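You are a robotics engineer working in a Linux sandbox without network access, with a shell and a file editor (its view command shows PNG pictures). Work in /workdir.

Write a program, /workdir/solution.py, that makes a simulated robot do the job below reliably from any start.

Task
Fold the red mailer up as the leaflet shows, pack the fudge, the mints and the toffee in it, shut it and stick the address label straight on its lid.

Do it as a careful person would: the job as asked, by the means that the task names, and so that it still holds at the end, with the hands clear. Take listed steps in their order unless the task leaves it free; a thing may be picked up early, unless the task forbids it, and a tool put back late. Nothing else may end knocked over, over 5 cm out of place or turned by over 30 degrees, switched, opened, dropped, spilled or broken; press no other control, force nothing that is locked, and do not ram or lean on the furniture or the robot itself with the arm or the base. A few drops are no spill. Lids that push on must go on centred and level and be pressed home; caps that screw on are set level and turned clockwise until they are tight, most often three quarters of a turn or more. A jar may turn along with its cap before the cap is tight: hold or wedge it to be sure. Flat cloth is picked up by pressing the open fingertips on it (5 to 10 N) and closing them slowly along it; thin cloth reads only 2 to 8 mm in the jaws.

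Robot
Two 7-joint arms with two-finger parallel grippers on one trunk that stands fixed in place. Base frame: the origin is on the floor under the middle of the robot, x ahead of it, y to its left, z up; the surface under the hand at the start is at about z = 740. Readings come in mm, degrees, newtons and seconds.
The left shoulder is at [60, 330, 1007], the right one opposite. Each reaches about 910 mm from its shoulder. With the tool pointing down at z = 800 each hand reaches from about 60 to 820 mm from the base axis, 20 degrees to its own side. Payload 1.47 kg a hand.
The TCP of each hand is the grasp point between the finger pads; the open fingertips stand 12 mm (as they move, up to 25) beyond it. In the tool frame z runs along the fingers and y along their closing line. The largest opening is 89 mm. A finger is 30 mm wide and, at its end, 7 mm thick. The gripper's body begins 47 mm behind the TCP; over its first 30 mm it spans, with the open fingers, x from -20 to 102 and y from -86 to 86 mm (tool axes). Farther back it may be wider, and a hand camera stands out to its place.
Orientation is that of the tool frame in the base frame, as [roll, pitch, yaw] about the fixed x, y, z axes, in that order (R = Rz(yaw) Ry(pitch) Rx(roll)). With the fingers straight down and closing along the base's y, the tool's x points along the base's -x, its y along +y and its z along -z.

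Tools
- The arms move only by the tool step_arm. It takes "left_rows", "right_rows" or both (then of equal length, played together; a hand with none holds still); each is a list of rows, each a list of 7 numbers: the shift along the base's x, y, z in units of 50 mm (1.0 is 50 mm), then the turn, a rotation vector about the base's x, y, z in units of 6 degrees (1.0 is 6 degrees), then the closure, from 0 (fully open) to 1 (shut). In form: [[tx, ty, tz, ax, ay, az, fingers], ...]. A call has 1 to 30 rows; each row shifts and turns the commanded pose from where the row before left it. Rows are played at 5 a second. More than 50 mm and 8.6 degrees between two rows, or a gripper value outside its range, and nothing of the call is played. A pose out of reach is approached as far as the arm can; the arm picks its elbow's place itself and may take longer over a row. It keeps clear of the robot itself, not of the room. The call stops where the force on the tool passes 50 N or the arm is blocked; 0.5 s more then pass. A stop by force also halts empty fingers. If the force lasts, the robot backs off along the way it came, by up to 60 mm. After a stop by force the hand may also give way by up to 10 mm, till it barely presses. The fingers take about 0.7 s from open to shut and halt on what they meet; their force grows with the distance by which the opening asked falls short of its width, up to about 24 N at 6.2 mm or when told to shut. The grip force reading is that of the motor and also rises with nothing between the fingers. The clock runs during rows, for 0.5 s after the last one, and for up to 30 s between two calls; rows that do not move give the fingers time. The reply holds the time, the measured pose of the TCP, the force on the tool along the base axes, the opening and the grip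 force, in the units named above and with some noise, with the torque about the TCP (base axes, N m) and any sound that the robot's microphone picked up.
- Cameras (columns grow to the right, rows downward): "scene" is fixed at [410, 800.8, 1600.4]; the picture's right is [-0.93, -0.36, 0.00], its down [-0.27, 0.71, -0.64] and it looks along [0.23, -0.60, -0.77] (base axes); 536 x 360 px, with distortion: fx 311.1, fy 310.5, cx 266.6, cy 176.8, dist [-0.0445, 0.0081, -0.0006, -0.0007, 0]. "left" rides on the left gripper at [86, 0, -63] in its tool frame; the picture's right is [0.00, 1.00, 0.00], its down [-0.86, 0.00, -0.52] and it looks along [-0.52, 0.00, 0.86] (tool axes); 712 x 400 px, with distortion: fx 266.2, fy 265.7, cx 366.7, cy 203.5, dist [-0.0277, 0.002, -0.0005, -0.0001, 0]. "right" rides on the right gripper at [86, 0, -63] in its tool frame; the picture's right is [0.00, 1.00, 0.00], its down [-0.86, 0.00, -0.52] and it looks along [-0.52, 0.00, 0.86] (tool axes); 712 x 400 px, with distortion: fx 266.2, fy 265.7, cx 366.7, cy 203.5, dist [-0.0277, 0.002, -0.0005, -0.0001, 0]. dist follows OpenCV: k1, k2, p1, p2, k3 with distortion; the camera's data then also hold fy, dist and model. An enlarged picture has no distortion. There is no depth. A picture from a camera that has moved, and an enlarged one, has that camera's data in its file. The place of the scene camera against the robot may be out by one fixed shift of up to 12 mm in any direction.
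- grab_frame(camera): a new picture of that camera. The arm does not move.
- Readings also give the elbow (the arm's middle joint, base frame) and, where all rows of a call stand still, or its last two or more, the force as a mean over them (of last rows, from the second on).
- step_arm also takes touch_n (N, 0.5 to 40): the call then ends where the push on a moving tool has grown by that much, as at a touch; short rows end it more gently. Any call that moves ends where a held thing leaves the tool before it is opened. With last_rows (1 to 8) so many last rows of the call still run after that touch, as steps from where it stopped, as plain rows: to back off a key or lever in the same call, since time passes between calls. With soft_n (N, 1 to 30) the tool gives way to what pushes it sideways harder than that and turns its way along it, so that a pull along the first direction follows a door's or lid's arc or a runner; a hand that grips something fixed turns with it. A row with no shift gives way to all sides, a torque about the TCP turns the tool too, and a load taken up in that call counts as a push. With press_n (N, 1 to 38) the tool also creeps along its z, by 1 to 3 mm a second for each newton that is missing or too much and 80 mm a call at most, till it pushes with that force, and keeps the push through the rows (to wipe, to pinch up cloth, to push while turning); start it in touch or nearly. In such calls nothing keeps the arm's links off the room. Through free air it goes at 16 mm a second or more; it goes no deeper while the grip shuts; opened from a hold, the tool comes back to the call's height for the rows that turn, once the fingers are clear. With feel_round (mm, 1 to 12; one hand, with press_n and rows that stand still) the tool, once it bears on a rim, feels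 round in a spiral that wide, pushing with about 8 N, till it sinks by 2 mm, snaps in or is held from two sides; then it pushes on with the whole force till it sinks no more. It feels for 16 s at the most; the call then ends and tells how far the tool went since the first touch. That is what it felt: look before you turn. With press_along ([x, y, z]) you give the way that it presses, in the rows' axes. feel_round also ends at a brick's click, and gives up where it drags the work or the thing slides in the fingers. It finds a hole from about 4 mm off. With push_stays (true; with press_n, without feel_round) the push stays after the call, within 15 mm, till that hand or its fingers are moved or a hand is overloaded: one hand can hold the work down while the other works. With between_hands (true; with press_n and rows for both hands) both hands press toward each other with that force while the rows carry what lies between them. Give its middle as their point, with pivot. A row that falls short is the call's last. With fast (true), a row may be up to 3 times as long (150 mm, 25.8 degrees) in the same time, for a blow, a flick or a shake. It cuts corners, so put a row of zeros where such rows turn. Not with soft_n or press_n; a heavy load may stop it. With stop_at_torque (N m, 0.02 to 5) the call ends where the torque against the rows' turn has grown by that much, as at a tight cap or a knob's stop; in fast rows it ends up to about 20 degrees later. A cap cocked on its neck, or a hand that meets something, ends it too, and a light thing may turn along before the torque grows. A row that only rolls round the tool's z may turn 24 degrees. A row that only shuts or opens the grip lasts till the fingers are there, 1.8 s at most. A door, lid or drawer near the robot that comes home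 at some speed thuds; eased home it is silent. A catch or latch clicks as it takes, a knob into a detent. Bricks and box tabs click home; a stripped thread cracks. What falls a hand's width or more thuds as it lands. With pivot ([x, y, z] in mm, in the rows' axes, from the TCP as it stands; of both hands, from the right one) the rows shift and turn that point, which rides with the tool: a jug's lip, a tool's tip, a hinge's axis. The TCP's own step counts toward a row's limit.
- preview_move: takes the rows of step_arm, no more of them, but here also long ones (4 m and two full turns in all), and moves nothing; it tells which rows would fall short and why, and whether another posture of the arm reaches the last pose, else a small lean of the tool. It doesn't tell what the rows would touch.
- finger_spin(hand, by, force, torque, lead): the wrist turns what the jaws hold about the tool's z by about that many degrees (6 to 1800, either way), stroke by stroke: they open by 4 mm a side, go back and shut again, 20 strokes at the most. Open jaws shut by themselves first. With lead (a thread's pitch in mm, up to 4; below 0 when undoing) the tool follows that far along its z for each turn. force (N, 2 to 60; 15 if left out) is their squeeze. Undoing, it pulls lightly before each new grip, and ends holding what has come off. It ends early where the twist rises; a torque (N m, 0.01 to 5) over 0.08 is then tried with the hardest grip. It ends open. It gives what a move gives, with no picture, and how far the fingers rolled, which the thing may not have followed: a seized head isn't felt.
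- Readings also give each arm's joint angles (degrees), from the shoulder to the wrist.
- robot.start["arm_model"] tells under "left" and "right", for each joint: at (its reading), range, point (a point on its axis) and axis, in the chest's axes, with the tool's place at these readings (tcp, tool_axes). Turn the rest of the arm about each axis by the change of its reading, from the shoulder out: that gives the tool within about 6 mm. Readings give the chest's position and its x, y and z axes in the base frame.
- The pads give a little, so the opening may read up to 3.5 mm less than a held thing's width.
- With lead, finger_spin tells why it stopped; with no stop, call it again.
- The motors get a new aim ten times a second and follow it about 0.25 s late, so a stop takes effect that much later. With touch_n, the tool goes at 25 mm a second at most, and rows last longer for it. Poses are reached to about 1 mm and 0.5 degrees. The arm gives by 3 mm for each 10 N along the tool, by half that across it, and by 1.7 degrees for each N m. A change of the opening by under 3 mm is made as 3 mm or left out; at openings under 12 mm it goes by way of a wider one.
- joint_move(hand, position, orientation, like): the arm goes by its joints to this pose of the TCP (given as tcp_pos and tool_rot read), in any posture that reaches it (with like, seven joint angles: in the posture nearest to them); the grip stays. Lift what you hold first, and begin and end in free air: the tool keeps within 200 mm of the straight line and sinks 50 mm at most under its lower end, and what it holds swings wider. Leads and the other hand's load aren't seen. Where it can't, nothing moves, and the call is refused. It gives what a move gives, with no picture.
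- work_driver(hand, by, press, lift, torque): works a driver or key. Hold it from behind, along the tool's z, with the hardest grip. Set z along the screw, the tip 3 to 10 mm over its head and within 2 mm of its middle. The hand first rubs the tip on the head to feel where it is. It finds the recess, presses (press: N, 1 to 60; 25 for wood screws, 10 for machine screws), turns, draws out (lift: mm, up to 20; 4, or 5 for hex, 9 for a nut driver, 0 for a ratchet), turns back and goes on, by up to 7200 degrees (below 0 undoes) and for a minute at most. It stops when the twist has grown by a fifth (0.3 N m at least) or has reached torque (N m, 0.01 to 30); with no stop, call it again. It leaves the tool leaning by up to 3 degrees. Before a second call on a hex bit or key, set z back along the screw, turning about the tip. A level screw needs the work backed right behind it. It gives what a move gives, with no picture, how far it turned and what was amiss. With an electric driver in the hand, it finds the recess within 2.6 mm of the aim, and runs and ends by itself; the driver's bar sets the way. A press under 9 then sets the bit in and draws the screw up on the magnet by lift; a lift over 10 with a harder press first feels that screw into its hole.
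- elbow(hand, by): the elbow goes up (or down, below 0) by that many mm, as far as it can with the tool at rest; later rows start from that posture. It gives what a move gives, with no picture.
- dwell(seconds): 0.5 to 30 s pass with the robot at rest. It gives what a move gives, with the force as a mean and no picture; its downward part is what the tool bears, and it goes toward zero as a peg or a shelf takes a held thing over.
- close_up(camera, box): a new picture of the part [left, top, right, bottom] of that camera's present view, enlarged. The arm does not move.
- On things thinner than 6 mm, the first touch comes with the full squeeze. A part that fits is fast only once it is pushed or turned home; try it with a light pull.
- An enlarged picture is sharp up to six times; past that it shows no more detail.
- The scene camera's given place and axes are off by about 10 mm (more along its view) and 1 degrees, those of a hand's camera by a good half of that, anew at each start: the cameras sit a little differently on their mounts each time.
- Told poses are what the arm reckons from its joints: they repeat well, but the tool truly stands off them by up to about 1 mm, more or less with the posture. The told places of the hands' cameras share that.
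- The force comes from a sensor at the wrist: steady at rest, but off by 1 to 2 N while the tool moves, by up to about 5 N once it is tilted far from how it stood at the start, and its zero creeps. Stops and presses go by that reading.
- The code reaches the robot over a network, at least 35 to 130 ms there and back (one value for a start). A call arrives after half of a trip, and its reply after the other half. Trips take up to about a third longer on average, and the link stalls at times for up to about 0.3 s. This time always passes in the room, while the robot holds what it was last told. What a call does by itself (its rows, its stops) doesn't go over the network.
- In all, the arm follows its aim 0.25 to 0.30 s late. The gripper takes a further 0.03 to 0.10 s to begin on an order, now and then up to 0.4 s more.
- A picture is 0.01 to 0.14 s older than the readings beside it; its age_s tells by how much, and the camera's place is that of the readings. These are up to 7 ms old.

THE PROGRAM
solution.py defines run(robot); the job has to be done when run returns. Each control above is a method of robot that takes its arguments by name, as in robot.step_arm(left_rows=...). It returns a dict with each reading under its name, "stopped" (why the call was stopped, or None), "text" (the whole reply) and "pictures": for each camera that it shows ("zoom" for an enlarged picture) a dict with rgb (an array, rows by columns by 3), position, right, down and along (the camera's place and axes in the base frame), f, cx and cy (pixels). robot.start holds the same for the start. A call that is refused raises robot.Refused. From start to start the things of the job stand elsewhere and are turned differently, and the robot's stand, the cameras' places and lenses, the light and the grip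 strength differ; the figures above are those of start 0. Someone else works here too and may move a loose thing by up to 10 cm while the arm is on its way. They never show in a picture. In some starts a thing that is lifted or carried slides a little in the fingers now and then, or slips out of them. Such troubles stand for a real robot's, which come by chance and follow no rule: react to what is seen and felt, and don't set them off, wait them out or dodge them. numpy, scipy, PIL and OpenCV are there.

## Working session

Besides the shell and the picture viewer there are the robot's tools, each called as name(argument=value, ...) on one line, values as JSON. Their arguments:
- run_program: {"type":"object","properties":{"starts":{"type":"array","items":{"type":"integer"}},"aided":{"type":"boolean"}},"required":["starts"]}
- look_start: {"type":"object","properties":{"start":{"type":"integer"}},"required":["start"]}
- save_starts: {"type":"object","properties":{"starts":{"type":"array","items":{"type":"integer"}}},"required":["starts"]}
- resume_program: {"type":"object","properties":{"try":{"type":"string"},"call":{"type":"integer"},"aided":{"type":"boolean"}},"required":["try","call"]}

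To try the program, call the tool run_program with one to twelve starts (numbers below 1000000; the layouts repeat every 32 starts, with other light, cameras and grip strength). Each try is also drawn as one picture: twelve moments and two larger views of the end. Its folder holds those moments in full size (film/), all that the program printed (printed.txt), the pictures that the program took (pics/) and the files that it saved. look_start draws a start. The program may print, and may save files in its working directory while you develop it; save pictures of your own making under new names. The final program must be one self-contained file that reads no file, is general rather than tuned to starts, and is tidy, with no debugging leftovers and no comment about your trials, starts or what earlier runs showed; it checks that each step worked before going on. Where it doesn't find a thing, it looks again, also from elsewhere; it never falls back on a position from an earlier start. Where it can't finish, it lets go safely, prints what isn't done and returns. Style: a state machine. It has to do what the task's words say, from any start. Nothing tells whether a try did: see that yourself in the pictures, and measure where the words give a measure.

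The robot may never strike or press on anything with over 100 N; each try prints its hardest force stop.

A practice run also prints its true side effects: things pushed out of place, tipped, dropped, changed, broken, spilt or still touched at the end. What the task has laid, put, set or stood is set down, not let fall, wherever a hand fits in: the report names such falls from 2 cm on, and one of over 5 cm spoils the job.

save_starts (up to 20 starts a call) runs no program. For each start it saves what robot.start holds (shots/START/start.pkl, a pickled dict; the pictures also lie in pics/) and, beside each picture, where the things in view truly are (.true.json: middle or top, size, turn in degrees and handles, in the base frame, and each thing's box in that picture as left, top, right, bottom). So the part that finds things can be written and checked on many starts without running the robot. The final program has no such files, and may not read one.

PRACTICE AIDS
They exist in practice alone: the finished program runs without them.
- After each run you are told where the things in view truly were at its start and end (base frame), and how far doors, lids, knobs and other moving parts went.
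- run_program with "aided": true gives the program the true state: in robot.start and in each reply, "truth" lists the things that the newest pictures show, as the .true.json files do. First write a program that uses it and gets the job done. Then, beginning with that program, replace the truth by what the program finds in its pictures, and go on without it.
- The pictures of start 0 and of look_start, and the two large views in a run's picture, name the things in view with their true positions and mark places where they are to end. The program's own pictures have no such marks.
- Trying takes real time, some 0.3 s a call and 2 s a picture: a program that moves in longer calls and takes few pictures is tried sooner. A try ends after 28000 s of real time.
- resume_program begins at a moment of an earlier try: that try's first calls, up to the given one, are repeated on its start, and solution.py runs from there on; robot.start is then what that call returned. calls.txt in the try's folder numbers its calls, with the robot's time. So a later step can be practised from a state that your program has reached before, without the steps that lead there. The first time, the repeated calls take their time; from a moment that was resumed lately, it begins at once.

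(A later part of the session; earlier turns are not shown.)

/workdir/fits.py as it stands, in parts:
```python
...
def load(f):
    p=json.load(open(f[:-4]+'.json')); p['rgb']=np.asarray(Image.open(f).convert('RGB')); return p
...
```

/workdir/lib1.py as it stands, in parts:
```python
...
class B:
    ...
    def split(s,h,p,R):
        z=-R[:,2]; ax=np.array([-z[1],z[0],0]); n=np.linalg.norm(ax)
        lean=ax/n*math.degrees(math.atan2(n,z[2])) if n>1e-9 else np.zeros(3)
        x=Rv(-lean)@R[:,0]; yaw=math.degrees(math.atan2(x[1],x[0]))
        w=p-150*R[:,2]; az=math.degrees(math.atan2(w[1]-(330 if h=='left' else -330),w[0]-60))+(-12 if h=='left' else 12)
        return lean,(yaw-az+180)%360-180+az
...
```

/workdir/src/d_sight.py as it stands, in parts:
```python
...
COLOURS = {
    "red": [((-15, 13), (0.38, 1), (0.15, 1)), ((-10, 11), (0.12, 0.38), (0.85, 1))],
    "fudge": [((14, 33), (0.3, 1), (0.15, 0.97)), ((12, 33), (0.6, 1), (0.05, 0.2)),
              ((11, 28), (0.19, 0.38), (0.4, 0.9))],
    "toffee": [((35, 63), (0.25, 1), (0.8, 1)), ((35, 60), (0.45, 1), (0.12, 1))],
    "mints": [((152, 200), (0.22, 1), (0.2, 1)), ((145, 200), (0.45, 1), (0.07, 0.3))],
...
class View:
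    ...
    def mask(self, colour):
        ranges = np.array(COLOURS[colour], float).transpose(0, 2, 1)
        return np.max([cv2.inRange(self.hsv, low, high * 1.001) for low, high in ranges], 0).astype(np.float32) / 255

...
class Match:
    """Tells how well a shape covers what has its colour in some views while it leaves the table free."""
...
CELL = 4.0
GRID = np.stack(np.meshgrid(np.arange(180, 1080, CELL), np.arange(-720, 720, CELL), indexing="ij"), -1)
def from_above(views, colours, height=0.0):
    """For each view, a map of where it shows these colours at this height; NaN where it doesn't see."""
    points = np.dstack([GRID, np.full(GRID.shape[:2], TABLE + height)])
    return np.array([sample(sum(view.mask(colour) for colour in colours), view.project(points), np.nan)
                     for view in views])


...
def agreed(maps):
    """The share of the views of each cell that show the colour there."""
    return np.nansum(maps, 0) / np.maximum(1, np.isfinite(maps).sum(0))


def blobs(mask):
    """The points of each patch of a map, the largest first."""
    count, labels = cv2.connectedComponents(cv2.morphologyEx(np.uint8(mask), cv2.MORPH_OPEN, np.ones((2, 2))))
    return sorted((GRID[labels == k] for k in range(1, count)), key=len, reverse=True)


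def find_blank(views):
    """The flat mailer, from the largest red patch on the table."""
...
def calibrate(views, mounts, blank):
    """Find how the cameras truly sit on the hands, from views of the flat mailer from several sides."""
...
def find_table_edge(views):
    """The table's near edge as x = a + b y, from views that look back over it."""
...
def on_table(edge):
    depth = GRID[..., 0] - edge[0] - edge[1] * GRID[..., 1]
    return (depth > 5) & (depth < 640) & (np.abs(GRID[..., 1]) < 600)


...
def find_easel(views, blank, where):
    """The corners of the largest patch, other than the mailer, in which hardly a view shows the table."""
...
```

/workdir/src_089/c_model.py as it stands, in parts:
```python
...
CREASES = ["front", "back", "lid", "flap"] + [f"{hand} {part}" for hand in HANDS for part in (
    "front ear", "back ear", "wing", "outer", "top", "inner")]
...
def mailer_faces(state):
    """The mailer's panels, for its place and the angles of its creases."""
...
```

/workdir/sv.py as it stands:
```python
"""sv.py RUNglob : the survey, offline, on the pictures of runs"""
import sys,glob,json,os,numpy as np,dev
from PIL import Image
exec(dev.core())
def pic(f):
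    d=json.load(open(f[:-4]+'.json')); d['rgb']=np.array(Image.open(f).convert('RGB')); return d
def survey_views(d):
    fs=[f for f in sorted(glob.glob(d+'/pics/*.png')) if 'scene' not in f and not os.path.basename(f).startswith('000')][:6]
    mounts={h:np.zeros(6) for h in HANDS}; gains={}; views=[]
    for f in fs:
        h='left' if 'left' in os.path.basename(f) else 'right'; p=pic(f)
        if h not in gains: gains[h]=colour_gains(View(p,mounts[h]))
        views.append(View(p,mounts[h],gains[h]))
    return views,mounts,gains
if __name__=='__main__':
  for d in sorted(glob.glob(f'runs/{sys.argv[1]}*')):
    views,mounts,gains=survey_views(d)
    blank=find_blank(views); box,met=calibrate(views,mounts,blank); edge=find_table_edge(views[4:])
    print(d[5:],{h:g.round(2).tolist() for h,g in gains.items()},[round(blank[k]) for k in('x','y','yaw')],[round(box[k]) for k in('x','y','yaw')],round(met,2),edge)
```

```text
truly, at the start (base frame, mm): red mailer middle [463.0, -13.0, 741.0], turned -87.0 degrees; fudge middle [530.0, 397.0, 749.0], turned 70.0 degrees; red mailer inside top [467.0, -13.0, 743.0], turned -87.0 degrees; mints middle [548.0, 286.0, 749.0], turned -75.0 degrees; toffee middle [424.0, -340.0, 749.0], turned -51.0 degrees; address label middle [585.0, -328.0, 810.0], turned -88.0 degrees; red mailer right inner wall middle [473.0, -210.0, 741.0], turned to 0.0 degrees (shut 90.0, open 0.0); red mailer right wall top middle [471.0, -178.0, 741.0], turned to 0.0 degrees (shut 90.0, open 0.0); red mailer right outer wall middle [470.0, -146.0, 741.0], turned to -0.0 degrees (shut 90.0, open 0.0); red mailer left inner wall middle [452.0, 183.0, 741.0], turned to 0.0 degrees (shut 90.0, open 0.0); red mailer right front ear middle [383.0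, -144.0, 741.0], turned to -0.0 degrees (shut 90.0, open 0.0); red mailer left wall top middle [454.0, 151.0, 741.0], turned to 0.0 degrees (shut 90.0, open 0.0); red mailer right back ear middle [556.0, -135.0, 741.0], turned to 0.0 degrees (shut 90.0, open 0.0); red mailer left outer wall middle [456.0, 119.0, 741.0], turned to -0.0 degrees (shut 90.0, open 0.0); label stand middle [594.0, -328.0, 775.0], turned -88.0 degrees; red mailer left back ear middle [543.0, 117.0, 741.0], turned to 0.0 degrees (shut 90.0, open 0.0)
truly, at the end (base frame, mm): red mailer middle [339.0, -1.0, 741.0], turned -91.0 degrees; fudge middle [530.0, 397.0, 749.0], turned 70.0 degrees; red mailer inside top [343.0, -1.0, 743.0], turned -91.0 degrees; mints middle [592.0, 312.0, 749.0], turned -74.0 degrees; toffee middle [436.0, -361.0, 749.0], turned -51.0 degrees; address label middle [585.0, -328.0, 810.0], turned -88.0 degrees; red mailer right lid wing middle [405.0, -116.0, 858.0], turned to 0.1 degrees (shut 90.0, open 0.0); red mailer left lid wing middle [410.0, 111.0, 858.0], turned to 0.1 degrees (shut 90.0, open 0.0); red mailer tuck flap middle [413.0, -2.0, 939.0], turned to 0.2 degrees (shut 90.0, open 0.0); red mailer right back ear middle [407.0, -127.0, 768.0], turned to -20.8 degrees (shut 90.0, open 0.0); red mailer left back ear middle [412.0, 122.0, 768.0], turned to -20.8 degrees (shut 90.0, open 0.0); red mailer left inner wall middle [343.0, 196.0, 742.0], turned to 0.3 degrees (shut 90.0, open 0.0); red mailer right inner wall middle [335.0, -197.0, 742.0], turned to 0.0 degrees (shut 90.0, open 0.0); red mailer lid middle [407.0, -2.0, 857.0], turned to 0.8 degrees (shut 90.0, open 0.0); red mailer left wall top middle [342.0, 164.0, 742.0], turned to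 -0.3 degrees (shut 90.0, open 0.0); red mailer right wall top middle [335.0, -166.0, 742.0], turned to 0.0 degrees (shut 90.0, open 0.0)
truly, parts that move: red mailer right inner wall turns from 90 (shut) to 0 (open) degrees: 0 at the start, 0 to 0 on the way, 0 at the end; red mailer right wall top turns from 90 (shut) to 0 (open) degrees: 0 at the start, 0 to 0 on the way, 0 at the end; red mailer right outer wall turns from 90 (shut) to 0 (open) degrees: -0 at the start, -0 to 0.1 on the way, 0 at the end; red mailer left inner wall turns from 90 (shut) to 0 (open) degrees: 0 at the start, 0 to 0.6 on the way, 0.3 at the end; red mailer right front ear turns from 90 (shut) to 0 (open) degrees: -0 at the start, -76 to 0.1 on the way, -36.2 at the end; red mailer left wall top turns from 90 (shut) to 0 (open) degrees: 0 at the start, -0.5 to 0.1 on the way, -0.3 at the end; red mailer right back ear turns from 90 (shut) to 0 (open) degrees: 0 at the start, -41.8 to 0.1 on the way, -20.8 at the end; red mailer left outer wall turns from 90 (shut) to 0 (open) degrees: -0 at the start, -0 to 0.3 on the way, 0.2 at the end
0 0s survey
9 10s clear_table
20 35s clear_table
31 52s clear_table
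31 52s place_blank
     met[97, 94, 96, 96] (351,-0,-89)
61 94s lift_lid
     met[89] (345,-1,-87) back=42
77 139s crease_back
     met[91] (340,-3,-89) back=87 Lbe=-21 Rbe=-21
96 190s crease_front
     met[92] (339,-0,-91) front=85 Lfe=-37 Rfe=-36
Not done: raise the front wall, fold the ears, fold the side walls, pack the sweets, fold the wings, shut the lid, stick on the label
end 116 252.9

start 467: the program ran to its end; ended at 235 s after 112 calls; force stops 0; side effects: none; picture: runs/094_start467/film.png
truly, at the start (base frame, mm): red mailer middle [528.0, -42.0, 741.0], turned -59.0 degrees; fudge middle [504.0, 286.0, 749.0], turned -42.0 degrees; red mailer inside top [531.0, -40.0, 743.0], turned -59.0 degrees; mints middle [627.0, 278.0, 749.0], turned -154.0 degrees; toffee middle [470.0, -464.0, 749.0], turned 143.0 degrees; address label middle [630.0, -412.0, 810.0], turned -76.0 degrees; label stand middle [639.0, -410.0, 775.0], turned -76.0 degrees; red mailer right front ear middle [518.0, -195.0, 741.0], turned to -0.0 degrees (shut 90.0, open 0.0); red mailer left inner wall middle [426.0, 126.0, 741.0], turned to 0.0 degrees (shut 90.0, open 0.0); red mailer left wall top middle [443.0, 99.0, 741.0], turned to 0.0 degrees (shut 90.0, open 0.0); red mailer right inner wall middle [629.0, -211.0, 741.0], turned to 0.0 degrees (shut 90.0, open 0.0); red mailer left outer wall middle [459.0, 71.0, 741.0], turned to -0.0 degrees (shut 90.0, open 0.0); red mailer right wall top middle [613.0, -183.0, 741.0], turned to 0.0 degrees (shut 90.0, open 0.0); red mailer left back ear middle [537.0, 111.0, 741.0], turned to 0.0 degrees (shut 90.0, open 0.0); red mailer right outer wall middle [596.0, -156.0, 741.0], turned to -0.0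 degrees (shut 90.0, open 0.0); red mailer left front ear middle [388.0, 21.0, 741.0], turned to -0.0 degrees (shut 90.0, open 0.0)
truly, at the end (base frame, mm): red mailer middle [434.0, 2.0, 741.0], turned -92.0 degrees; fudge middle [544.0, 358.0, 749.0], turned -42.0 degrees; red mailer inside top [438.0, 2.0, 743.0], turned -92.0 degrees; mints middle [627.0, 278.0, 749.0], turned -154.0 degrees; toffee middle [470.0, -464.0, 749.0], turned 143.0 degrees; address label middle [630.0, -412.0, 810.0], turned -76.0 degrees; red mailer right lid wing middle [505.0, -114.0, 857.0], turned to 0.0 degrees (shut 90.0, open 0.0); red mailer left lid wing middle [511.0, 113.0, 857.0], turned to 0.0 degrees (shut 90.0, open 0.0); red mailer tuck flap middle [518.0, -1.0, 938.0], turned to 0.2 degrees (shut 90.0, open 0.0); red mailer right inner wall middle [429.0, -195.0, 742.0], turned to -0.0 degrees (shut 90.0, open 0.0); red mailer left inner wall middle [440.0, 198.0, 742.0], turned to 0.3 degrees (shut 90.0, open 0.0); red mailer left front ear middle [361.0, 125.0, 768.0], turned to -35.1 degrees (shut 90.0, open 0.0); red mailer right front ear middle [354.0, -117.0, 768.0], turned to -35.1 degrees (shut 90.0, open 0.0); red mailer right wall top middle [430.0, -163.0, 742.0], turned to -0.0 degrees (shut 90.0, open 0.0); red mailer left wall top middle [439.0, 167.0, 742.0], turned to -0.3 degrees (shut 90.0, open 0.0); red mailer right back ear middle [502.0, -125.0, 768.0], turned to -19.8 degrees (shut 90.0, open 0.0)
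truly, parts that move: red mailer right front ear turns from 90 (shut) to 0 (open) degrees: -0 at the start, -74.8 to 0.1 on the way, -35.1 at the end; red mailer left inner wall turns from 90 (shut) to 0 (open) degrees: 0 at the start, 0 to 0.6 on the way, 0.3 at the end; red mailer left wall top turns from 90 (shut) to 0 (open) degrees: 0 at the start, -0.5 to 0.2 on the way, -0.3 at the end; red mailer right inner wall turns from 90 (shut) to 0 (open) degrees: 0 at the start, 0 to 0 on the way, -0 at the end; red mailer left outer wall turns from 90 (shut) to 0 (open) degrees: -0 at the start, -0 to 0.2 on the way, 0.2 at the end; red mailer right wall top turns from 90 (shut) to 0 (open) degrees: 0 at the start, 0 to 0 on the way, -0 at the end; red mailer left back ear turns from 90 (shut) to 0 (open) degrees: 0 at the start, -41.4 to 0 on the way, -19.8 at the end; red mailer right outer wall turns from 90 (shut) to 0 (open) degrees: -0 at the start, -0 to 0.2 on the way, 0.1 at the end
0 0s survey
9 10s clear_table
20 35s clear_table
20 35s place_blank
     met[90, 89, 93, 93, 93] (449,1,-90)
61 92s lift_lid
     met[81] (445,3,-88) back=42
75 133s crease_back
     met[88] (441,2,-89) back=86 Lbe=-21 Rbe=-20
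90 171s crease_front
     met[86] (434,2,-92) front=84 Lfe=-36 Rfe=-36
Not done: raise the front wall, fold the ears, fold the side walls, pack the sweets, fold the wings, shut the lid, stick on the label
end 112 235.0

start 475: the program ran to its end; ended at 274 s after 128 calls; force stops 0; side effects: none; picture: runs/094_start475/film.png
truly, at the start (base frame, mm): red mailer middle [445.0, 1.0, 741.0], turned -77.0 degrees; fudge middle [385.0, 447.0, 749.0], turned -145.0 degrees; red mailer inside top [449.0, 2.0, 743.0], turned -77.0 degrees; mints middle [565.0, 292.0, 749.0], turned -162.0 degrees; toffee middle [434.0, -274.0, 749.0], turned -71.0 degrees; address label middle [606.0, -236.0, 810.0], turned -128.0 degrees; red mailer right outer wall middle [475.0, -128.0, 741.0], turned to -0.0 degrees (shut 90.0, open 0.0); red mailer right wall top middle [482.0, -159.0, 741.0], turned to 0.0 degrees (shut 90.0, open 0.0); red mailer right front ear middle [389.0, -141.0, 741.0], turned to -0.0 degrees (shut 90.0, open 0.0); red mailer right inner wall middle [490.0, -190.0, 741.0], turned to 0.0 degrees (shut 90.0, open 0.0); red mailer right back ear middle [558.0, -102.0, 741.0], turned to 0.0 degrees (shut 90.0, open 0.0); red mailer front wall middle [359.0, -19.0, 741.0], turned to 0.0 degrees (shut 90.0, open 0.0); red mailer left inner wall middle [400.0, 193.0, 741.0], turned to 0.0 degrees (shut 90.0, open 0.0); label stand middle [613.0, -242.0, 775.0], turned -128.0 degrees; red mailer left wall top middle [407.0, 162.0, 741.0], turned to 0.0 degrees (shut 90.0, open 0.0); red mailer back wall middle [531.0, 21.0, 741.0], turned to -0.0 degrees (shut 90.0, open 0.0)
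truly, at the end (base frame, mm): red mailer middle [346.0, -2.0, 741.0], turned -88.0 degrees; fudge middle [385.0, 447.0, 749.0], turned -145.0 degrees; red mailer inside top [350.0, -2.0, 743.0], turned -88.0 degrees; mints middle [565.0, 292.0, 749.0], turned -162.0 degrees; toffee middle [432.0, -326.0, 749.0], turned -72.0 degrees; address label middle [606.0, -236.0, 810.0], turned -128.0 degrees; red mailer left lid wing middle [413.0, 114.0, 857.0], turned to 0.1 degrees (shut 90.0, open 0.0); red mailer right lid wing middle [423.0, -112.0, 857.0], turned to 0.0 degrees (shut 90.0, open 0.0); red mailer tuck flap middle [428.0, 2.0, 938.0], turned to 0.3 degrees (shut 90.0, open 0.0); red mailer left back ear middle [411.0, 126.0, 768.0], turned to -18.8 degrees (shut 90.0, open 0.0); red mailer right back ear middle [421.0, -123.0, 768.0], turned to -18.8 degrees (shut 90.0, open 0.0); red mailer right inner wall middle [354.0, -198.0, 742.0], turned to -0.0 degrees (shut 90.0, open 0.0); red mailer left inner wall middle [337.0, 195.0, 742.0], turned to 0.3 degrees (shut 90.0, open 0.0); red mailer right wall top middle [352.0, -167.0, 742.0], turned to 0.0 degrees (shut 90.0, open 0.0); red mailer lid middle [418.0, 1.0, 856.0], turned to 0.3 degrees (shut 90.0, open 0.0); red mailer left wall top middle [339.0, 163.0, 742.0], turned to -0.3 degrees (shut 90.0, open 0.0)
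truly, parts that move: red mailer right outer wall turns from 90 (shut) to 0 (open) degrees: -0 at the start, -0 to 0.6 on the way, 0.1 at the end; red mailer right wall top turns from 90 (shut) to 0 (open) degrees: 0 at the start, 0 to 0 on the way, 0 at the end; red mailer right front ear turns from 90 (shut) to 0 (open) degrees: -0 at the start, -76.3 to 1.1 on the way, -36.2 at the end; red mailer right inner wall turns from 90 (shut) to 0 (open) degrees: 0 at the start, 0 to 0 on the way, -0 at the end; red mailer right back ear turns from 90 (shut) to 0 (open) degrees: 0 at the start, -39.9 to 0.1 on the way, -18.8 at the end; red mailer front wall turns from 90 (shut) to 0 (open) degrees: 0 at the start, -5.1 to 160.7 on the way, 85.2 at the end; red mailer left inner wall turns from 90 (shut) to 0 (open) degrees: 0 at the start, 0 to 0.6 on the way, 0.3 at the end; red mailer left wall top turns from 90 (shut) to 0 (open) degrees: 0 at the start, -0.5 to 0.1 on the way, -0.3 at the end
0 0s survey
9 10s clear_table
43 85s clear_table
43 85s place_blank
     met[100, 99, 100, 100] (355,0,-88)
75 129s lift_lid
     met[93] (354,-1,-89) back=43
91 174s crease_back
     met[95] (348,-1,-91) back=86 Lbe=-19 Rbe=-19
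108 214s crease_front
     met[96] (346,-2,-87) front=85 Lfe=-36 Rfe=-37
Not done: raise the front wall, fold the ears, fold the side walls, pack the sweets, fold the wings, shut the lid, stick on the label
end 128 274.3

start 478: the program ran to its end; ended at 237 s after 110 calls; force stops 0; side effects: none; picture: runs/094_start478/film.png
truly, at the start (base frame, mm): red mailer middle [443.0, 14.0, 741.0], turned -112.0 degrees; fudge middle [417.0, 311.0, 749.0], turned 126.0 degrees; red mailer inside top [447.0, 13.0, 743.0], turned -112.0 degrees; mints middle [601.0, 295.0, 749.0], turned -102.0 degrees; toffee middle [401.0, -391.0, 749.0], turned 91.0 degrees; address label middle [557.0, -362.0, 810.0], turned -92.0 degrees; red mailer right inner wall middle [370.0, -168.0, 741.0], turned to 0.0 degrees (shut 90.0, open 0.0); red mailer right wall top middle [382.0, -139.0, 741.0], turned to 0.0 degrees (shut 90.0, open 0.0); red mailer right back ear middle [477.0, -135.0, 741.0], turned to 0.0 degrees (shut 90.0, open 0.0); red mailer right outer wall middle [394.0, -109.0, 741.0], turned to -0.0 degrees (shut 90.0, open 0.0); red mailer left front ear middle [410.0, 164.0, 741.0], turned to -0.0 degrees (shut 90.0, open 0.0); red mailer left outer wall middle [492.0, 137.0, 741.0], turned to -0.0 degrees (shut 90.0, open 0.0); red mailer left wall top middle [504.0, 167.0, 741.0], turned to 0.0 degrees (shut 90.0, open 0.0); red mailer left inner wall middle [516.0, 197.0, 741.0], turned to 0.0 degrees (shut 90.0, open 0.0); red mailer right lid wing middle [564.0, -156.0, 741.0], turned to 0.0 degrees (shut 90.0, open 0.0); red mailer front wall middle [362.0, 47.0, 741.0], turned to 0.0 degrees (shut 90.0, open 0.0)
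truly, at the end (base frame, mm): red mailer middle [342.0, 1.0, 742.0], turned -87.0 degrees; fudge middle [457.0, 381.0, 749.0], turned 125.0 degrees; red mailer inside top [346.0, 1.0, 743.0], turned -87.0 degrees; mints middle [601.0, 295.0, 749.0], turned -102.0 degrees; toffee middle [401.0, -391.0, 749.0], turned 91.0 degrees; address label middle [557.0, -362.0, 810.0], turned -92.0 degrees; red mailer left lid wing middle [409.0, 118.0, 857.0], turned to 0.0 degrees (shut 90.0, open 0.0); red mailer right lid wing middle [420.0, -109.0, 857.0], turned to 0.1 degrees (shut 90.0, open 0.0); red mailer tuck flap middle [423.0, 5.0, 938.0], turned to 0.4 degrees (shut 90.0, open 0.0); red mailer left back ear middle [406.0, 129.0, 768.0], turned to -17.7 degrees (shut 90.0, open 0.0); red mailer right back ear middle [418.0, -120.0, 768.0], turned to -17.7 degrees (shut 90.0, open 0.0); red mailer right inner wall middle [351.0, -195.0, 742.0], turned to 0.3 degrees (shut 90.0, open 0.0); red mailer left inner wall middle [332.0, 197.0, 742.0], turned to -0.0 degrees (shut 90.0, open 0.0); red mailer lid middle [414.0, 5.0, 856.0], turned to 0.3 degrees (shut 90.0, open 0.0); red mailer right wall top middle [350.0, -164.0, 742.0], turned to -0.3 degrees (shut 90.0, open 0.0); red mailer left wall top middle [334.0, 166.0, 742.0], turned to -0.0 degrees (shut 90.0, open 0.0)
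truly, parts that move: red mailer right inner wall turns from 90 (shut) to 0 (open) degrees: 0 at the start, 0 to 0.6 on the way, 0.3 at the end; red mailer right wall top turns from 90 (shut) to 0 (open) degrees: 0 at the start, -0.5 to 0.1 on the way, -0.3 at the end; red mailer right back ear turns from 90 (shut) to 0 (open) degrees: 0 at the start, -38.1 to 0.1 on the way, -17.7 at the end; red mailer right outer wall turns from 90 (shut) to 0 (open) degrees: -0 at the start, -0.1 to 0.3 on the way, 0 at the end; red mailer left front ear turns from 90 (shut) to 0 (open) degrees: -0 at the start, -76.8 to 0.1 on the way, -36.7 at the end; red mailer left outer wall turns from 90 (shut) to 0 (open) degrees: -0 at the start, -0 to 0.4 on the way, 0.1 at the end; red mailer left wall top turns from 90 (shut) to 0 (open) degrees: 0 at the start, 0 to 0 on the way, -0 at the end; red mailer left inner wall turns from 90 (shut) to 0 (open) degrees: 0 at the start, 0 to 0 on the way, -0 at the end
0 0s survey
9 10s clear_table
20 37s clear_table
20 37s place_blank
     met[93, 95, 96, 97, 97] (354,0,-91)
59 92s lift_lid
     met[87] (352,-0,-93) back=43
73 134s crease_back
     met[93] (346,1,-91) back=86 Lbe=-18 Rbe=-19
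88 173s crease_front
     met[92] (342,-0,-87) front=85 Lfe=-37 Rfe=-37
Not done: raise the front wall, fold the ears, fold the side walls, pack the sweets, fold the wings, shut the lid, stick on the label
end 110 236.7
```

```bash
cd /workdir; python3 sv2.py 094; python3 - <<'E'
import glob
from PIL import Image
ims=[]
for s in (424,467,454,442):
    fs=[f for f in sorted(glob.glob(f'/workdir/runs/094_start{s}/pics/*.png')) if 'scene' not in f and '/000' not in f]
    ims+= [Image.open(f).convert('RGB').resize((534,300)) for f in (fs[0],fs[1],fs[-2])]
out=Image.new('RGB',(534*3,300*4))
for i,im in enumerate(ims): out.paste(im,(i%3*534,i//3*300))
out.save('/workdir/pics/t.png')
E
```

```text
094_start400 t3.9 [417, -147, -72] [419, -147, -72] met 1.00 edge [282.0, -0.0] easel ([616, 28], [924, 568]) [[395, 202, 80], [502, 237, 73], [326, -425, 114]] [422, -435, -86]
094_start414 t3.7 [441, 12, -112] [444, 15, -112] met 1.00 edge [282.0, 0.0] easel ([692, 100], [924, 600]) [[417, 312, 127], [601, 295, 78], [402, -390, 91]] [558, -360, -93]
094_start417 t3.7 [465, -130, -127] [463, -129, -127] met 0.97 edge [282.0, 0.0] easel ([492, 132], [924, 600]) [[386, 334, 76], [344, 213, 92], [461, -407, 132]] [575, -445, -104]
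094_start422 t3.5 [463, -10, -87] [464, -14, -87] met 1.00 edge [282.0, 0.0] easel ([692, 144], [924, 332]) [[533, 397, 72], [550, 286, 105], [423, -341, 129]] [584, -329, -89]
094_start424 t3.2 [573, -51, -90] [573, -50, -90] met 1.00 edge [429.0, -0.01] easel ([912, 80], [1072, 536]) [[543, 266, 79], [729, 367, 128], [528, -382, 144]] [755, -364, -117]
094_start428 t3.5 [535, 12, -73] [539, 12, -72] met 0.98 edge [430.0, -0.0] easel ([868, 128], [1072, 600]) [[687, 239, 154], [635, 387, 166], [612, -410, 138]] [795, -297, -116]
094_start438 t3.5 [420, -78, -100] [420, -77, -100] met 1.00 edge [279.0, -0.01] easel ([740, 56], [920, 532]) [[492, 241, 86], [579, 128, 26], [428, -435, 98]] [513, -433, -88]
094_start442 t4.1 [438, -91, -83] [436, -89, -83] met 1.00 edge [330.0, -0.0] easel ([732, 72], [972, 588]) [[439, 353, 64], [634, 150, 111], [737, -239, 58]] [579, -375, -68]
094_start454 t3.3 [464, -14, -87] [462, -12, -87] met 1.00 edge [279.0, -0.01] easel ([688, 144], [920, 600]) [[530, 401, 72], [548, 289, 105], [424, -340, 128]] [585, -328, -88]
094_start467 t3.7 [526, -41, -59] [525, -42, -59] met 1.00 edge [378.0, 0.0] easel ([788, 60], [1020, 600]) [[504, 288, 138], [628, 277, 25], [467, -464, 144]] [627, -413, -76]
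094_start475 t3.9 [444, 2, -77] [445, 1, -77] met 1.00 edge [282.0, -0.0] easel ([652, 276], [924, 600]) [[384, 448, 36], [565, 291, 18], [434, -275, 109]] [607, -236, -127]
094_start478 t3.9 [445, 13, -112] [443, 13, -112] met 0.99 edge [282.0, 0.0] easel ([688, 100], [924, 600]) [[416, 312, 126], [601, 297, 79], [402, -394, 91]] [558, -364, -92]
```

View /workdir/pics/t.png

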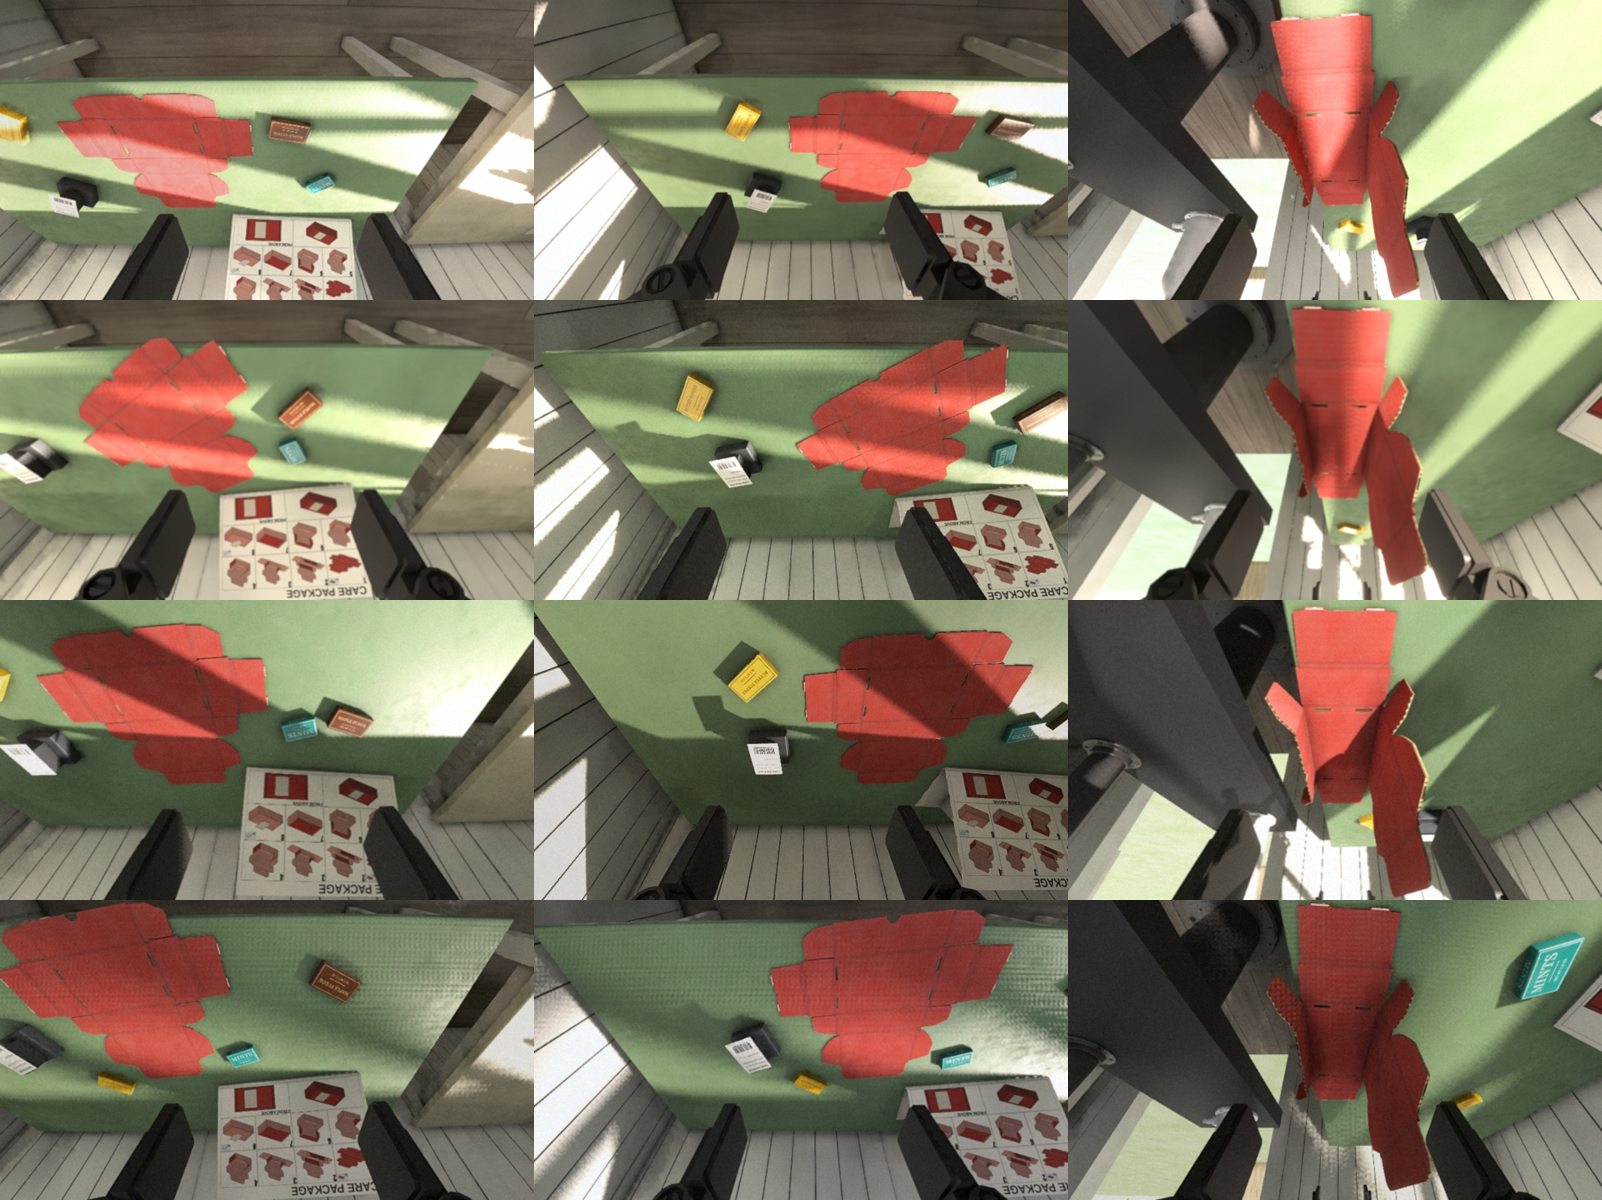

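```bash
cd /workdir; cat > te.py <<'E'
import sv,glob,sys,numpy as np,cv2
from sv import *
rows=[]
for s in sys.argv[1:]:
    d=glob.glob(f'runs/{s}*')[0]
    views,mounts,gains=survey_views(d)
    blank=find_blank(views); box,met=calibrate(views,mounts,blank); edge=find_table_edge(views[4:])
    easel=find_easel(views,box,on_table(edge))
    ms=[agreed(from_above(views,[c])) for c in ("table","sunlit","toffee")]
    im=np.uint8(np.dstack(ms).clip(0,1)*255).copy()
    cv2.polylines(im,[np.int32((easel[:,::-1]-GRID[0,0,::-1])/CELL)],True,(255,255,255))
    im=cv2.resize(im[::-1,::-1],(534,334))
    col=lambda v: np.uint8(np.dstack([v.mask(c) for c in ("table","sunlit","toffee")])*255)
    rows.append(np.hstack([im]+[cv2.resize(x,(534,334)) for x in (np.uint8(views[2].rgb),col(views[2]))]))
    rows.append(np.hstack([cv2.resize(x,(534,334)) for x in (np.uint8(views[0].rgb),col(views[0]),col(views[1]))]))
Image.fromarray(np.vstack(rows)).save('pics/t.png')
E
python3 te.py 094_start422 089_start274
```

```text
(no output)
```

View /workdir/pics/t.png

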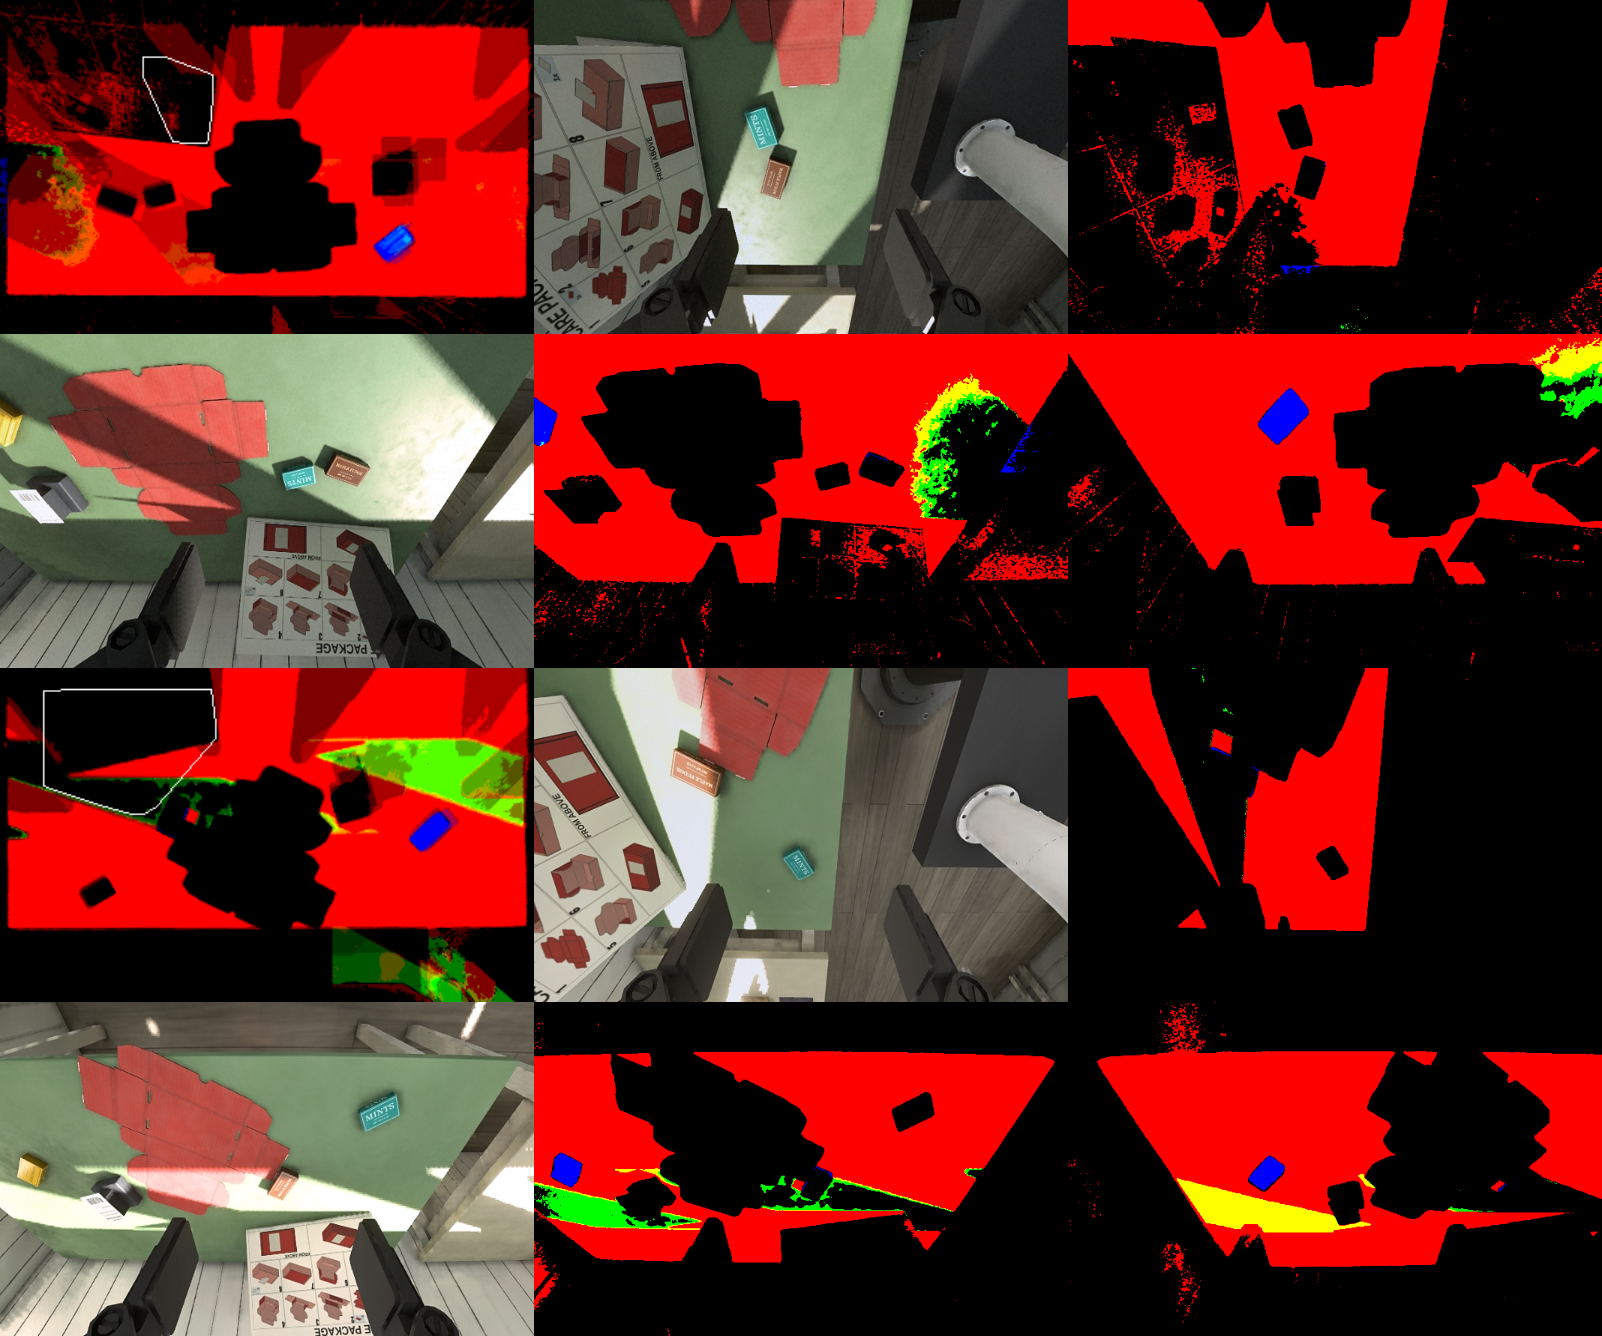

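```bash
cd /workdir; cat > te2.py <<'E'
import sv,glob,sys,os,pickle,numpy as np,cv2
from sv import *
from multiprocessing import Pool
def one(d):
    views,mounts,gains=survey_views(d)
    if len(views)<6: return None
    match, flat = Match(views, mailer_faces, "red"), dict.fromkeys(CREASES, 0.0)
    blank=find_blank(views); box,met=calibrate(views,mounts,blank); edge=find_table_edge(views[4:])
    return d[5:],from_above(views, ["table", "sunlit", "mints", "toffee"]).astype(np.float16),box,edge
if __name__=='__main__':
    ds=[d for a in ('094','089','083','074','073') for d in sorted(glob.glob(f'runs/{a}*'))]
    with Pool(2) as p: out=[o for o in p.map(one,ds) if o]
    pickle.dump(out,open('easels.pkl','wb'))
E
time python3 te2.py
cat > te3.py <<'E'
import sv,pickle
from sv import *
def fe(maps,blank,where,k):
    free = np.uint8(agreed(maps) > 0.3)
    if k: free=cv2.morphologyEx(free,cv2.MORPH_OPEN,np.ones((k,k)))
    for face in mailer_faces(blank):
        cv2.fillPoly(free, [np.int32((face.rim[:, 1::-1] - GRID[0, 0, ::-1]) / CELL + 0.5)], 1)
    patches = blobs(cv2.morphologyEx(np.uint8(where & (free == 0)), cv2.MORPH_OPEN, np.ones((9, 9))))
    return cv2.convexHull(np.float32(patches[0]))[:, 0]
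for n,maps,box,edge in sorted(pickle.load(open('easels.pkl','rb')),key=lambda r:int(r[0].split('start')[1])%32):
    hs=[fe(maps.astype(np.float32),box,on_table(edge),k) for k in (0,3,5)]
    print(int(n.split('start')[1])%32,n[9:],*[f"{int(cv2.contourArea(h)/1000)}k {h.min(0).astype(int).tolist()} {int(h[:,1].max())} |" for h in hs])
E
python3 te3.py
```

```text
0 224 78k [792, 204] 600 | 79k [792, 204] 600 | 79k [792, 204] 600 |
0 192 76k [796, 204] 600 | 76k [796, 204] 600 | 77k [796, 204] 600 |
1 417 119k [492, 132] 600 | 119k [492, 132] 600 | 120k [492, 132] 600 |
1 225 120k [496, 128] 600 | 121k [496, 128] 600 | 121k [496, 128] 600 |
1 161 121k [492, 128] 600 | 121k [492, 128] 600 | 121k [492, 128] 600 |
2 258 66k [820, 8] 460 | 67k [820, 8] 460 | 67k [820, 8] 460 |
2 162 66k [820, 12] 460 | 68k [820, 12] 488 | 68k [820, 12] 488 |
3 227 66k [896, 200] 600 | 66k [896, 200] 600 | 66k [896, 200] 600 |
3 195 67k [892, 200] 600 | 67k [892, 200] 600 | 67k [892, 200] 600 |
4 260 120k [672, 64] 600 | 121k [672, 60] 600 | 121k [672, 60] 600 |
4 164 120k [672, 60] 600 | 120k [672, 60] 600 | 120k [672, 60] 600 |
5 229 98k [784, 56] 600 | 98k [784, 52] 600 | 99k [784, 52] 600 |
6 422 32k [692, 144] 332 | 73k [692, 144] 560 | 80k [692, 144] 600 |
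6 454 93k [688, 144] 600 | 93k [688, 144] 600 | 93k [688, 144] 600 |
6 262 94k [688, 140] 600 | 95k [688, 140] 600 | 95k [688, 140] 600 |
6 166 97k [692, 140] 600 | 98k [692, 140] 600 | 98k [692, 140] 600 |
7 231 79k [748, 116] 588 | 82k [748, 116] 600 | 82k [748, 116] 600 |
7 199 83k [748, 116] 600 | 83k [748, 116] 600 | 83k [748, 116] 600 |
8 424 64k [912, 80] 536 | 64k [912, 80] 536 | 64k [912, 80] 536 |
8 264 68k [908, 80] 560 | 68k [908, 80] 560 | 68k [908, 80] 560 |
9 265 72k [636, 296] 600 | 73k [636, 296] 600 | 73k [636, 296] 600 |
9 169 72k [636, 296] 600 | 72k [636, 296] 600 | 72k [636, 296] 600 |
10 266 75k [732, 244] 600 | 75k [732, 244] 600 | 75k [732, 244] 600 |
10 170 75k [732, 248] 600 | 75k [732, 248] 600 | 75k [732, 248] 600 |
11 235 63k [868, 60] 516 | 63k [868, 60] 516 | 63k [868, 60] 516 |
12 428 90k [868, 128] 600 | 90k [868, 128] 600 | 90k [868, 128] 600 |
12 268 91k [868, 128] 600 | 91k [868, 128] 600 | 91k [868, 128] 600 |
12 172 81k [868, 152] 596 | 89k [864, 136] 600 | 90k [864, 136] 600 |
13 269 82k [692, 184] 600 | 82k [692, 184] 600 | 82k [692, 184] 600 |
13 173 80k [692, 188] 600 | 80k [692, 188] 600 | 80k [692, 188] 600 |
14 238 70k [780, -56] 392 | 71k [780, -60] 392 | 71k [780, -60] 392 |
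14 174 70k [784, -60] 392 | 70k [784, -60] 392 | 70k [784, -60] 392 |
15 271 76k [712, 252] 600 | 76k [712, 252] 600 | 76k [712, 252] 600 |
15 207 75k [720, 252] 600 | 75k [720, 252] 600 | 75k [720, 252] 600 |
16 400 135k [616, 28] 568 | 136k [616, 28] 572 | 136k [616, 28] 572 |
16 272 134k [620, 24] 568 | 134k [620, 24] 568 | 134k [620, 24] 568 |
16 208 134k [620, 28] 576 | 134k [620, 28] 576 | 134k [620, 28] 576 |
17 241 67k [668, 296] 600 | 67k [668, 296] 600 | 67k [668, 296] 600 |
17 209 68k [668, 292] 600 | 68k [668, 292] 600 | 68k [668, 292] 600 |
18 274 128k [684, 136] 600 | 160k [636, 104] 600 | 162k [636, 100] 600 |
18 210 83k [804, 124] 600 | 83k [804, 124] 600 | 83k [804, 124] 600 |
19 467 105k [788, 60] 600 | 105k [788, 60] 600 | 106k [784, 60] 600 |
19 275 107k [780, 68] 572 | 110k [780, 64] 600 | 111k [780, 64] 600 |
20 244 110k [788, 120] 600 | 110k [788, 120] 600 | 110k [788, 120] 600 |
20 212 110k [788, 120] 600 | 110k [788, 120] 600 | 110k [788, 120] 600 |
21 213 83k [728, 184] 600 | 83k [728, 184] 600 | 83k [728, 184] 600 |
22 438 72k [740, 56] 532 | 77k [740, 56] 552 | 77k [740, 56] 552 |
23 215 78k [768, 172] 600 | 78k [768, 172] 600 | 79k [768, 168] 600 |
24 248 67k [928, 124] 600 | 67k [928, 124] 600 | 67k [928, 124] 600 |
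26 442 107k [732, 72] 588 | 111k [728, 72] 600 | 111k [724, 72] 600 |
27 475 72k [652, 276] 600 | 74k [652, 276] 600 | 75k [652, 276] 600 |
27 251 75k [652, 272] 600 | 75k [652, 272] 600 | 75k [652, 272] 600 |
27 219 75k [648, 272] 600 | 75k [648, 272] 600 | 75k [648, 272] 600 |
28 188 88k [780, 220] 600 | 88k [780, 220] 600 | 88k [780, 220] 600 |
30 414 85k [692, 100] 600 | 85k [692, 100] 600 | 89k [692, 88] 600 |
30 478 82k [688, 100] 600 | 84k [688, 100] 600 | 84k [688, 100] 600 |
30 254 88k [688, 100] 600 | 88k [688, 96] 600 | 89k [688, 84] 600 |
31 223 101k [732, 144] 600 | 105k [732, 124] 600 | 106k [732, 120] 600 |
real	2m22.818s
user	4m7.486s
sys	0m4.691s
```

```bash
cd /workdir; cat > te2.py <<'E'
import sv,glob,sys,os,pickle,numpy as np,cv2
from sv import *
from multiprocessing import Pool
old={r[0]:r for r in pickle.load(open('easels.pkl','rb'))}
COLOURS['b1']=[((-90,270),(0,0.07),(0.86,1))]
COLOURS['b2']=[((-90,270),(0,0.07),(0.95,1))]
def one(d):
    views,mounts,gains=survey_views(d)
    r=old[d[5:]]
    calibrate(views,mounts,r[2])
    return (*r,from_above(views,['b1']).astype(np.float16),from_above(views,['b2']).astype(np.float16))
if __name__=='__main__':
    with Pool(2) as p: out=p.map(one,['runs/'+k for k in old])
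    pickle.dump(out,open('easels2.pkl','wb'))
E
time python3 te2.py
cat > te3.py <<'E'
import sv,pickle
from sv import *
def fe(maps,blank,where,k,b=None,t=0.6):
    free = agreed(maps) > 0.3
    if b is not None: free|=agreed(maps+b)>t
    free=np.uint8(free)
    if k: free=cv2.morphologyEx(free,cv2.MORPH_OPEN,np.ones((k,k)))
    for face in mailer_faces(blank):
        cv2.fillPoly(free, [np.int32((face.rim[:, 1::-1] - GRID[0, 0, ::-1]) / CELL + 0.5)], 1)
    patches = blobs(cv2.morphologyEx(np.uint8(where & (free == 0)), cv2.MORPH_OPEN, np.ones((9, 9))))
    return cv2.convexHull(np.float32(patches[0]))[:, 0]
for n,maps,box,edge,b1,b2 in sorted(pickle.load(open('easels2.pkl','rb')),key=lambda r:int(r[0].split('start')[1])%32):
    hs=[fe(maps.astype(np.float32),box,on_table(edge),k,b,t) for k,b,t in ((3,None,0),(3,b1,0.6),(3,b2,0.6),(3,b2,0.3),(5,b1,0.6))]
    a=[cv2.contourArea(h) for h in hs]
    if max(a)-min(a)>2500: print(int(n.split('start')[1])%32,n[9:],*[f"{int(cv2.contourArea(h)/1000)}k {h.min(0).astype(int).tolist()} {int(h[:,1].max())} |" for h in hs])
E
python3 te3.py
```

```text
1 225 121k [496, 128] 600 | 121k [496, 128] 600 | 121k [496, 128] 600 | 118k [496, 132] 600 | 121k [496, 128] 600 |
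2 258 67k [820, 8] 460 | 67k [820, 8] 460 | 67k [820, 8] 460 | 31k [828, 216] 460 | 67k [820, 8] 460 |
3 227 66k [896, 200] 600 | 65k [896, 200] 600 | 66k [896, 200] 600 | 23k [896, 256] 400 | 66k [896, 200] 600 |
6 422 73k [692, 144] 560 | 73k [692, 144] 560 | 73k [692, 144] 560 | 73k [692, 144] 560 | 80k [692, 144] 600 |
6 262 95k [688, 140] 600 | 88k [692, 164] 600 | 91k [692, 140] 600 | 76k [692, 208] 600 | 92k [692, 140] 600 |
6 166 98k [692, 140] 600 | 94k [696, 140] 600 | 98k [692, 140] 600 | 60k [696, 236] 600 | 94k [696, 140] 600 |
7 231 82k [748, 116] 600 | 79k [756, 116] 600 | 82k [748, 116] 600 | 82k [748, 116] 600 | 79k [756, 116] 600 |
7 199 83k [748, 116] 600 | 83k [748, 116] 600 | 83k [748, 116] 600 | 21k [760, 196] 332 | 83k [748, 116] 600 |
9 265 73k [636, 296] 600 | 73k [636, 296] 600 | 73k [636, 296] 600 | 61k [660, 296] 600 | 73k [636, 296] 600 |
11 235 63k [868, 60] 516 | 32k [868, 260] 516 | 63k [868, 60] 516 | 21k [888, 64] 240 | 63k [868, 60] 516 |
12 268 91k [868, 128] 600 | 43k [868, 128] 380 | 43k [868, 128] 380 | 12k [868, 224] 332 | 47k [868, 128] 400 |
12 172 89k [864, 136] 600 | 85k [872, 136] 600 | 86k [872, 136] 600 | 67k [872, 188] 600 | 87k [872, 136] 600 |
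16 272 134k [620, 24] 568 | 134k [620, 24] 568 | 134k [620, 24] 568 | 82k [620, 228] 568 | 134k [620, 24] 568 |
17 241 67k [668, 296] 600 | 63k [668, 296] 600 | 67k [668, 296] 600 | 39k [716, 296] 600 | 66k [668, 296] 600 |
18 274 160k [636, 104] 600 | 83k [804, 136] 600 | 84k [800, 136] 600 | 83k [804, 136] 600 | 84k [804, 136] 600 |
18 210 83k [804, 124] 600 | 83k [804, 124] 600 | 83k [804, 124] 600 | 80k [804, 136] 600 | 83k [804, 124] 600 |
19 275 110k [780, 64] 600 | 110k [780, 64] 596 | 110k [780, 64] 596 | 55k [808, 64] 396 | 111k [780, 64] 600 |
20 244 110k [788, 120] 600 | 110k [788, 120] 600 | 110k [788, 120] 600 | 57k [808, 244] 600 | 110k [788, 120] 600 |
20 212 110k [788, 120] 600 | 107k [800, 120] 600 | 107k [800, 120] 600 | 66k [800, 216] 560 | 107k [800, 120] 600 |
30 414 85k [692, 100] 600 | 85k [692, 100] 600 | 85k [692, 100] 600 | 85k [692, 100] 600 | 89k [692, 88] 600 |
30 478 84k [688, 100] 600 | 76k [704, 100] 600 | 76k [704, 100] 600 | 47k [712, 100] 412 | 78k [704, 100] 600 |
real	0m17.627s
user	0m30.067s
sys	0m0.905s
```

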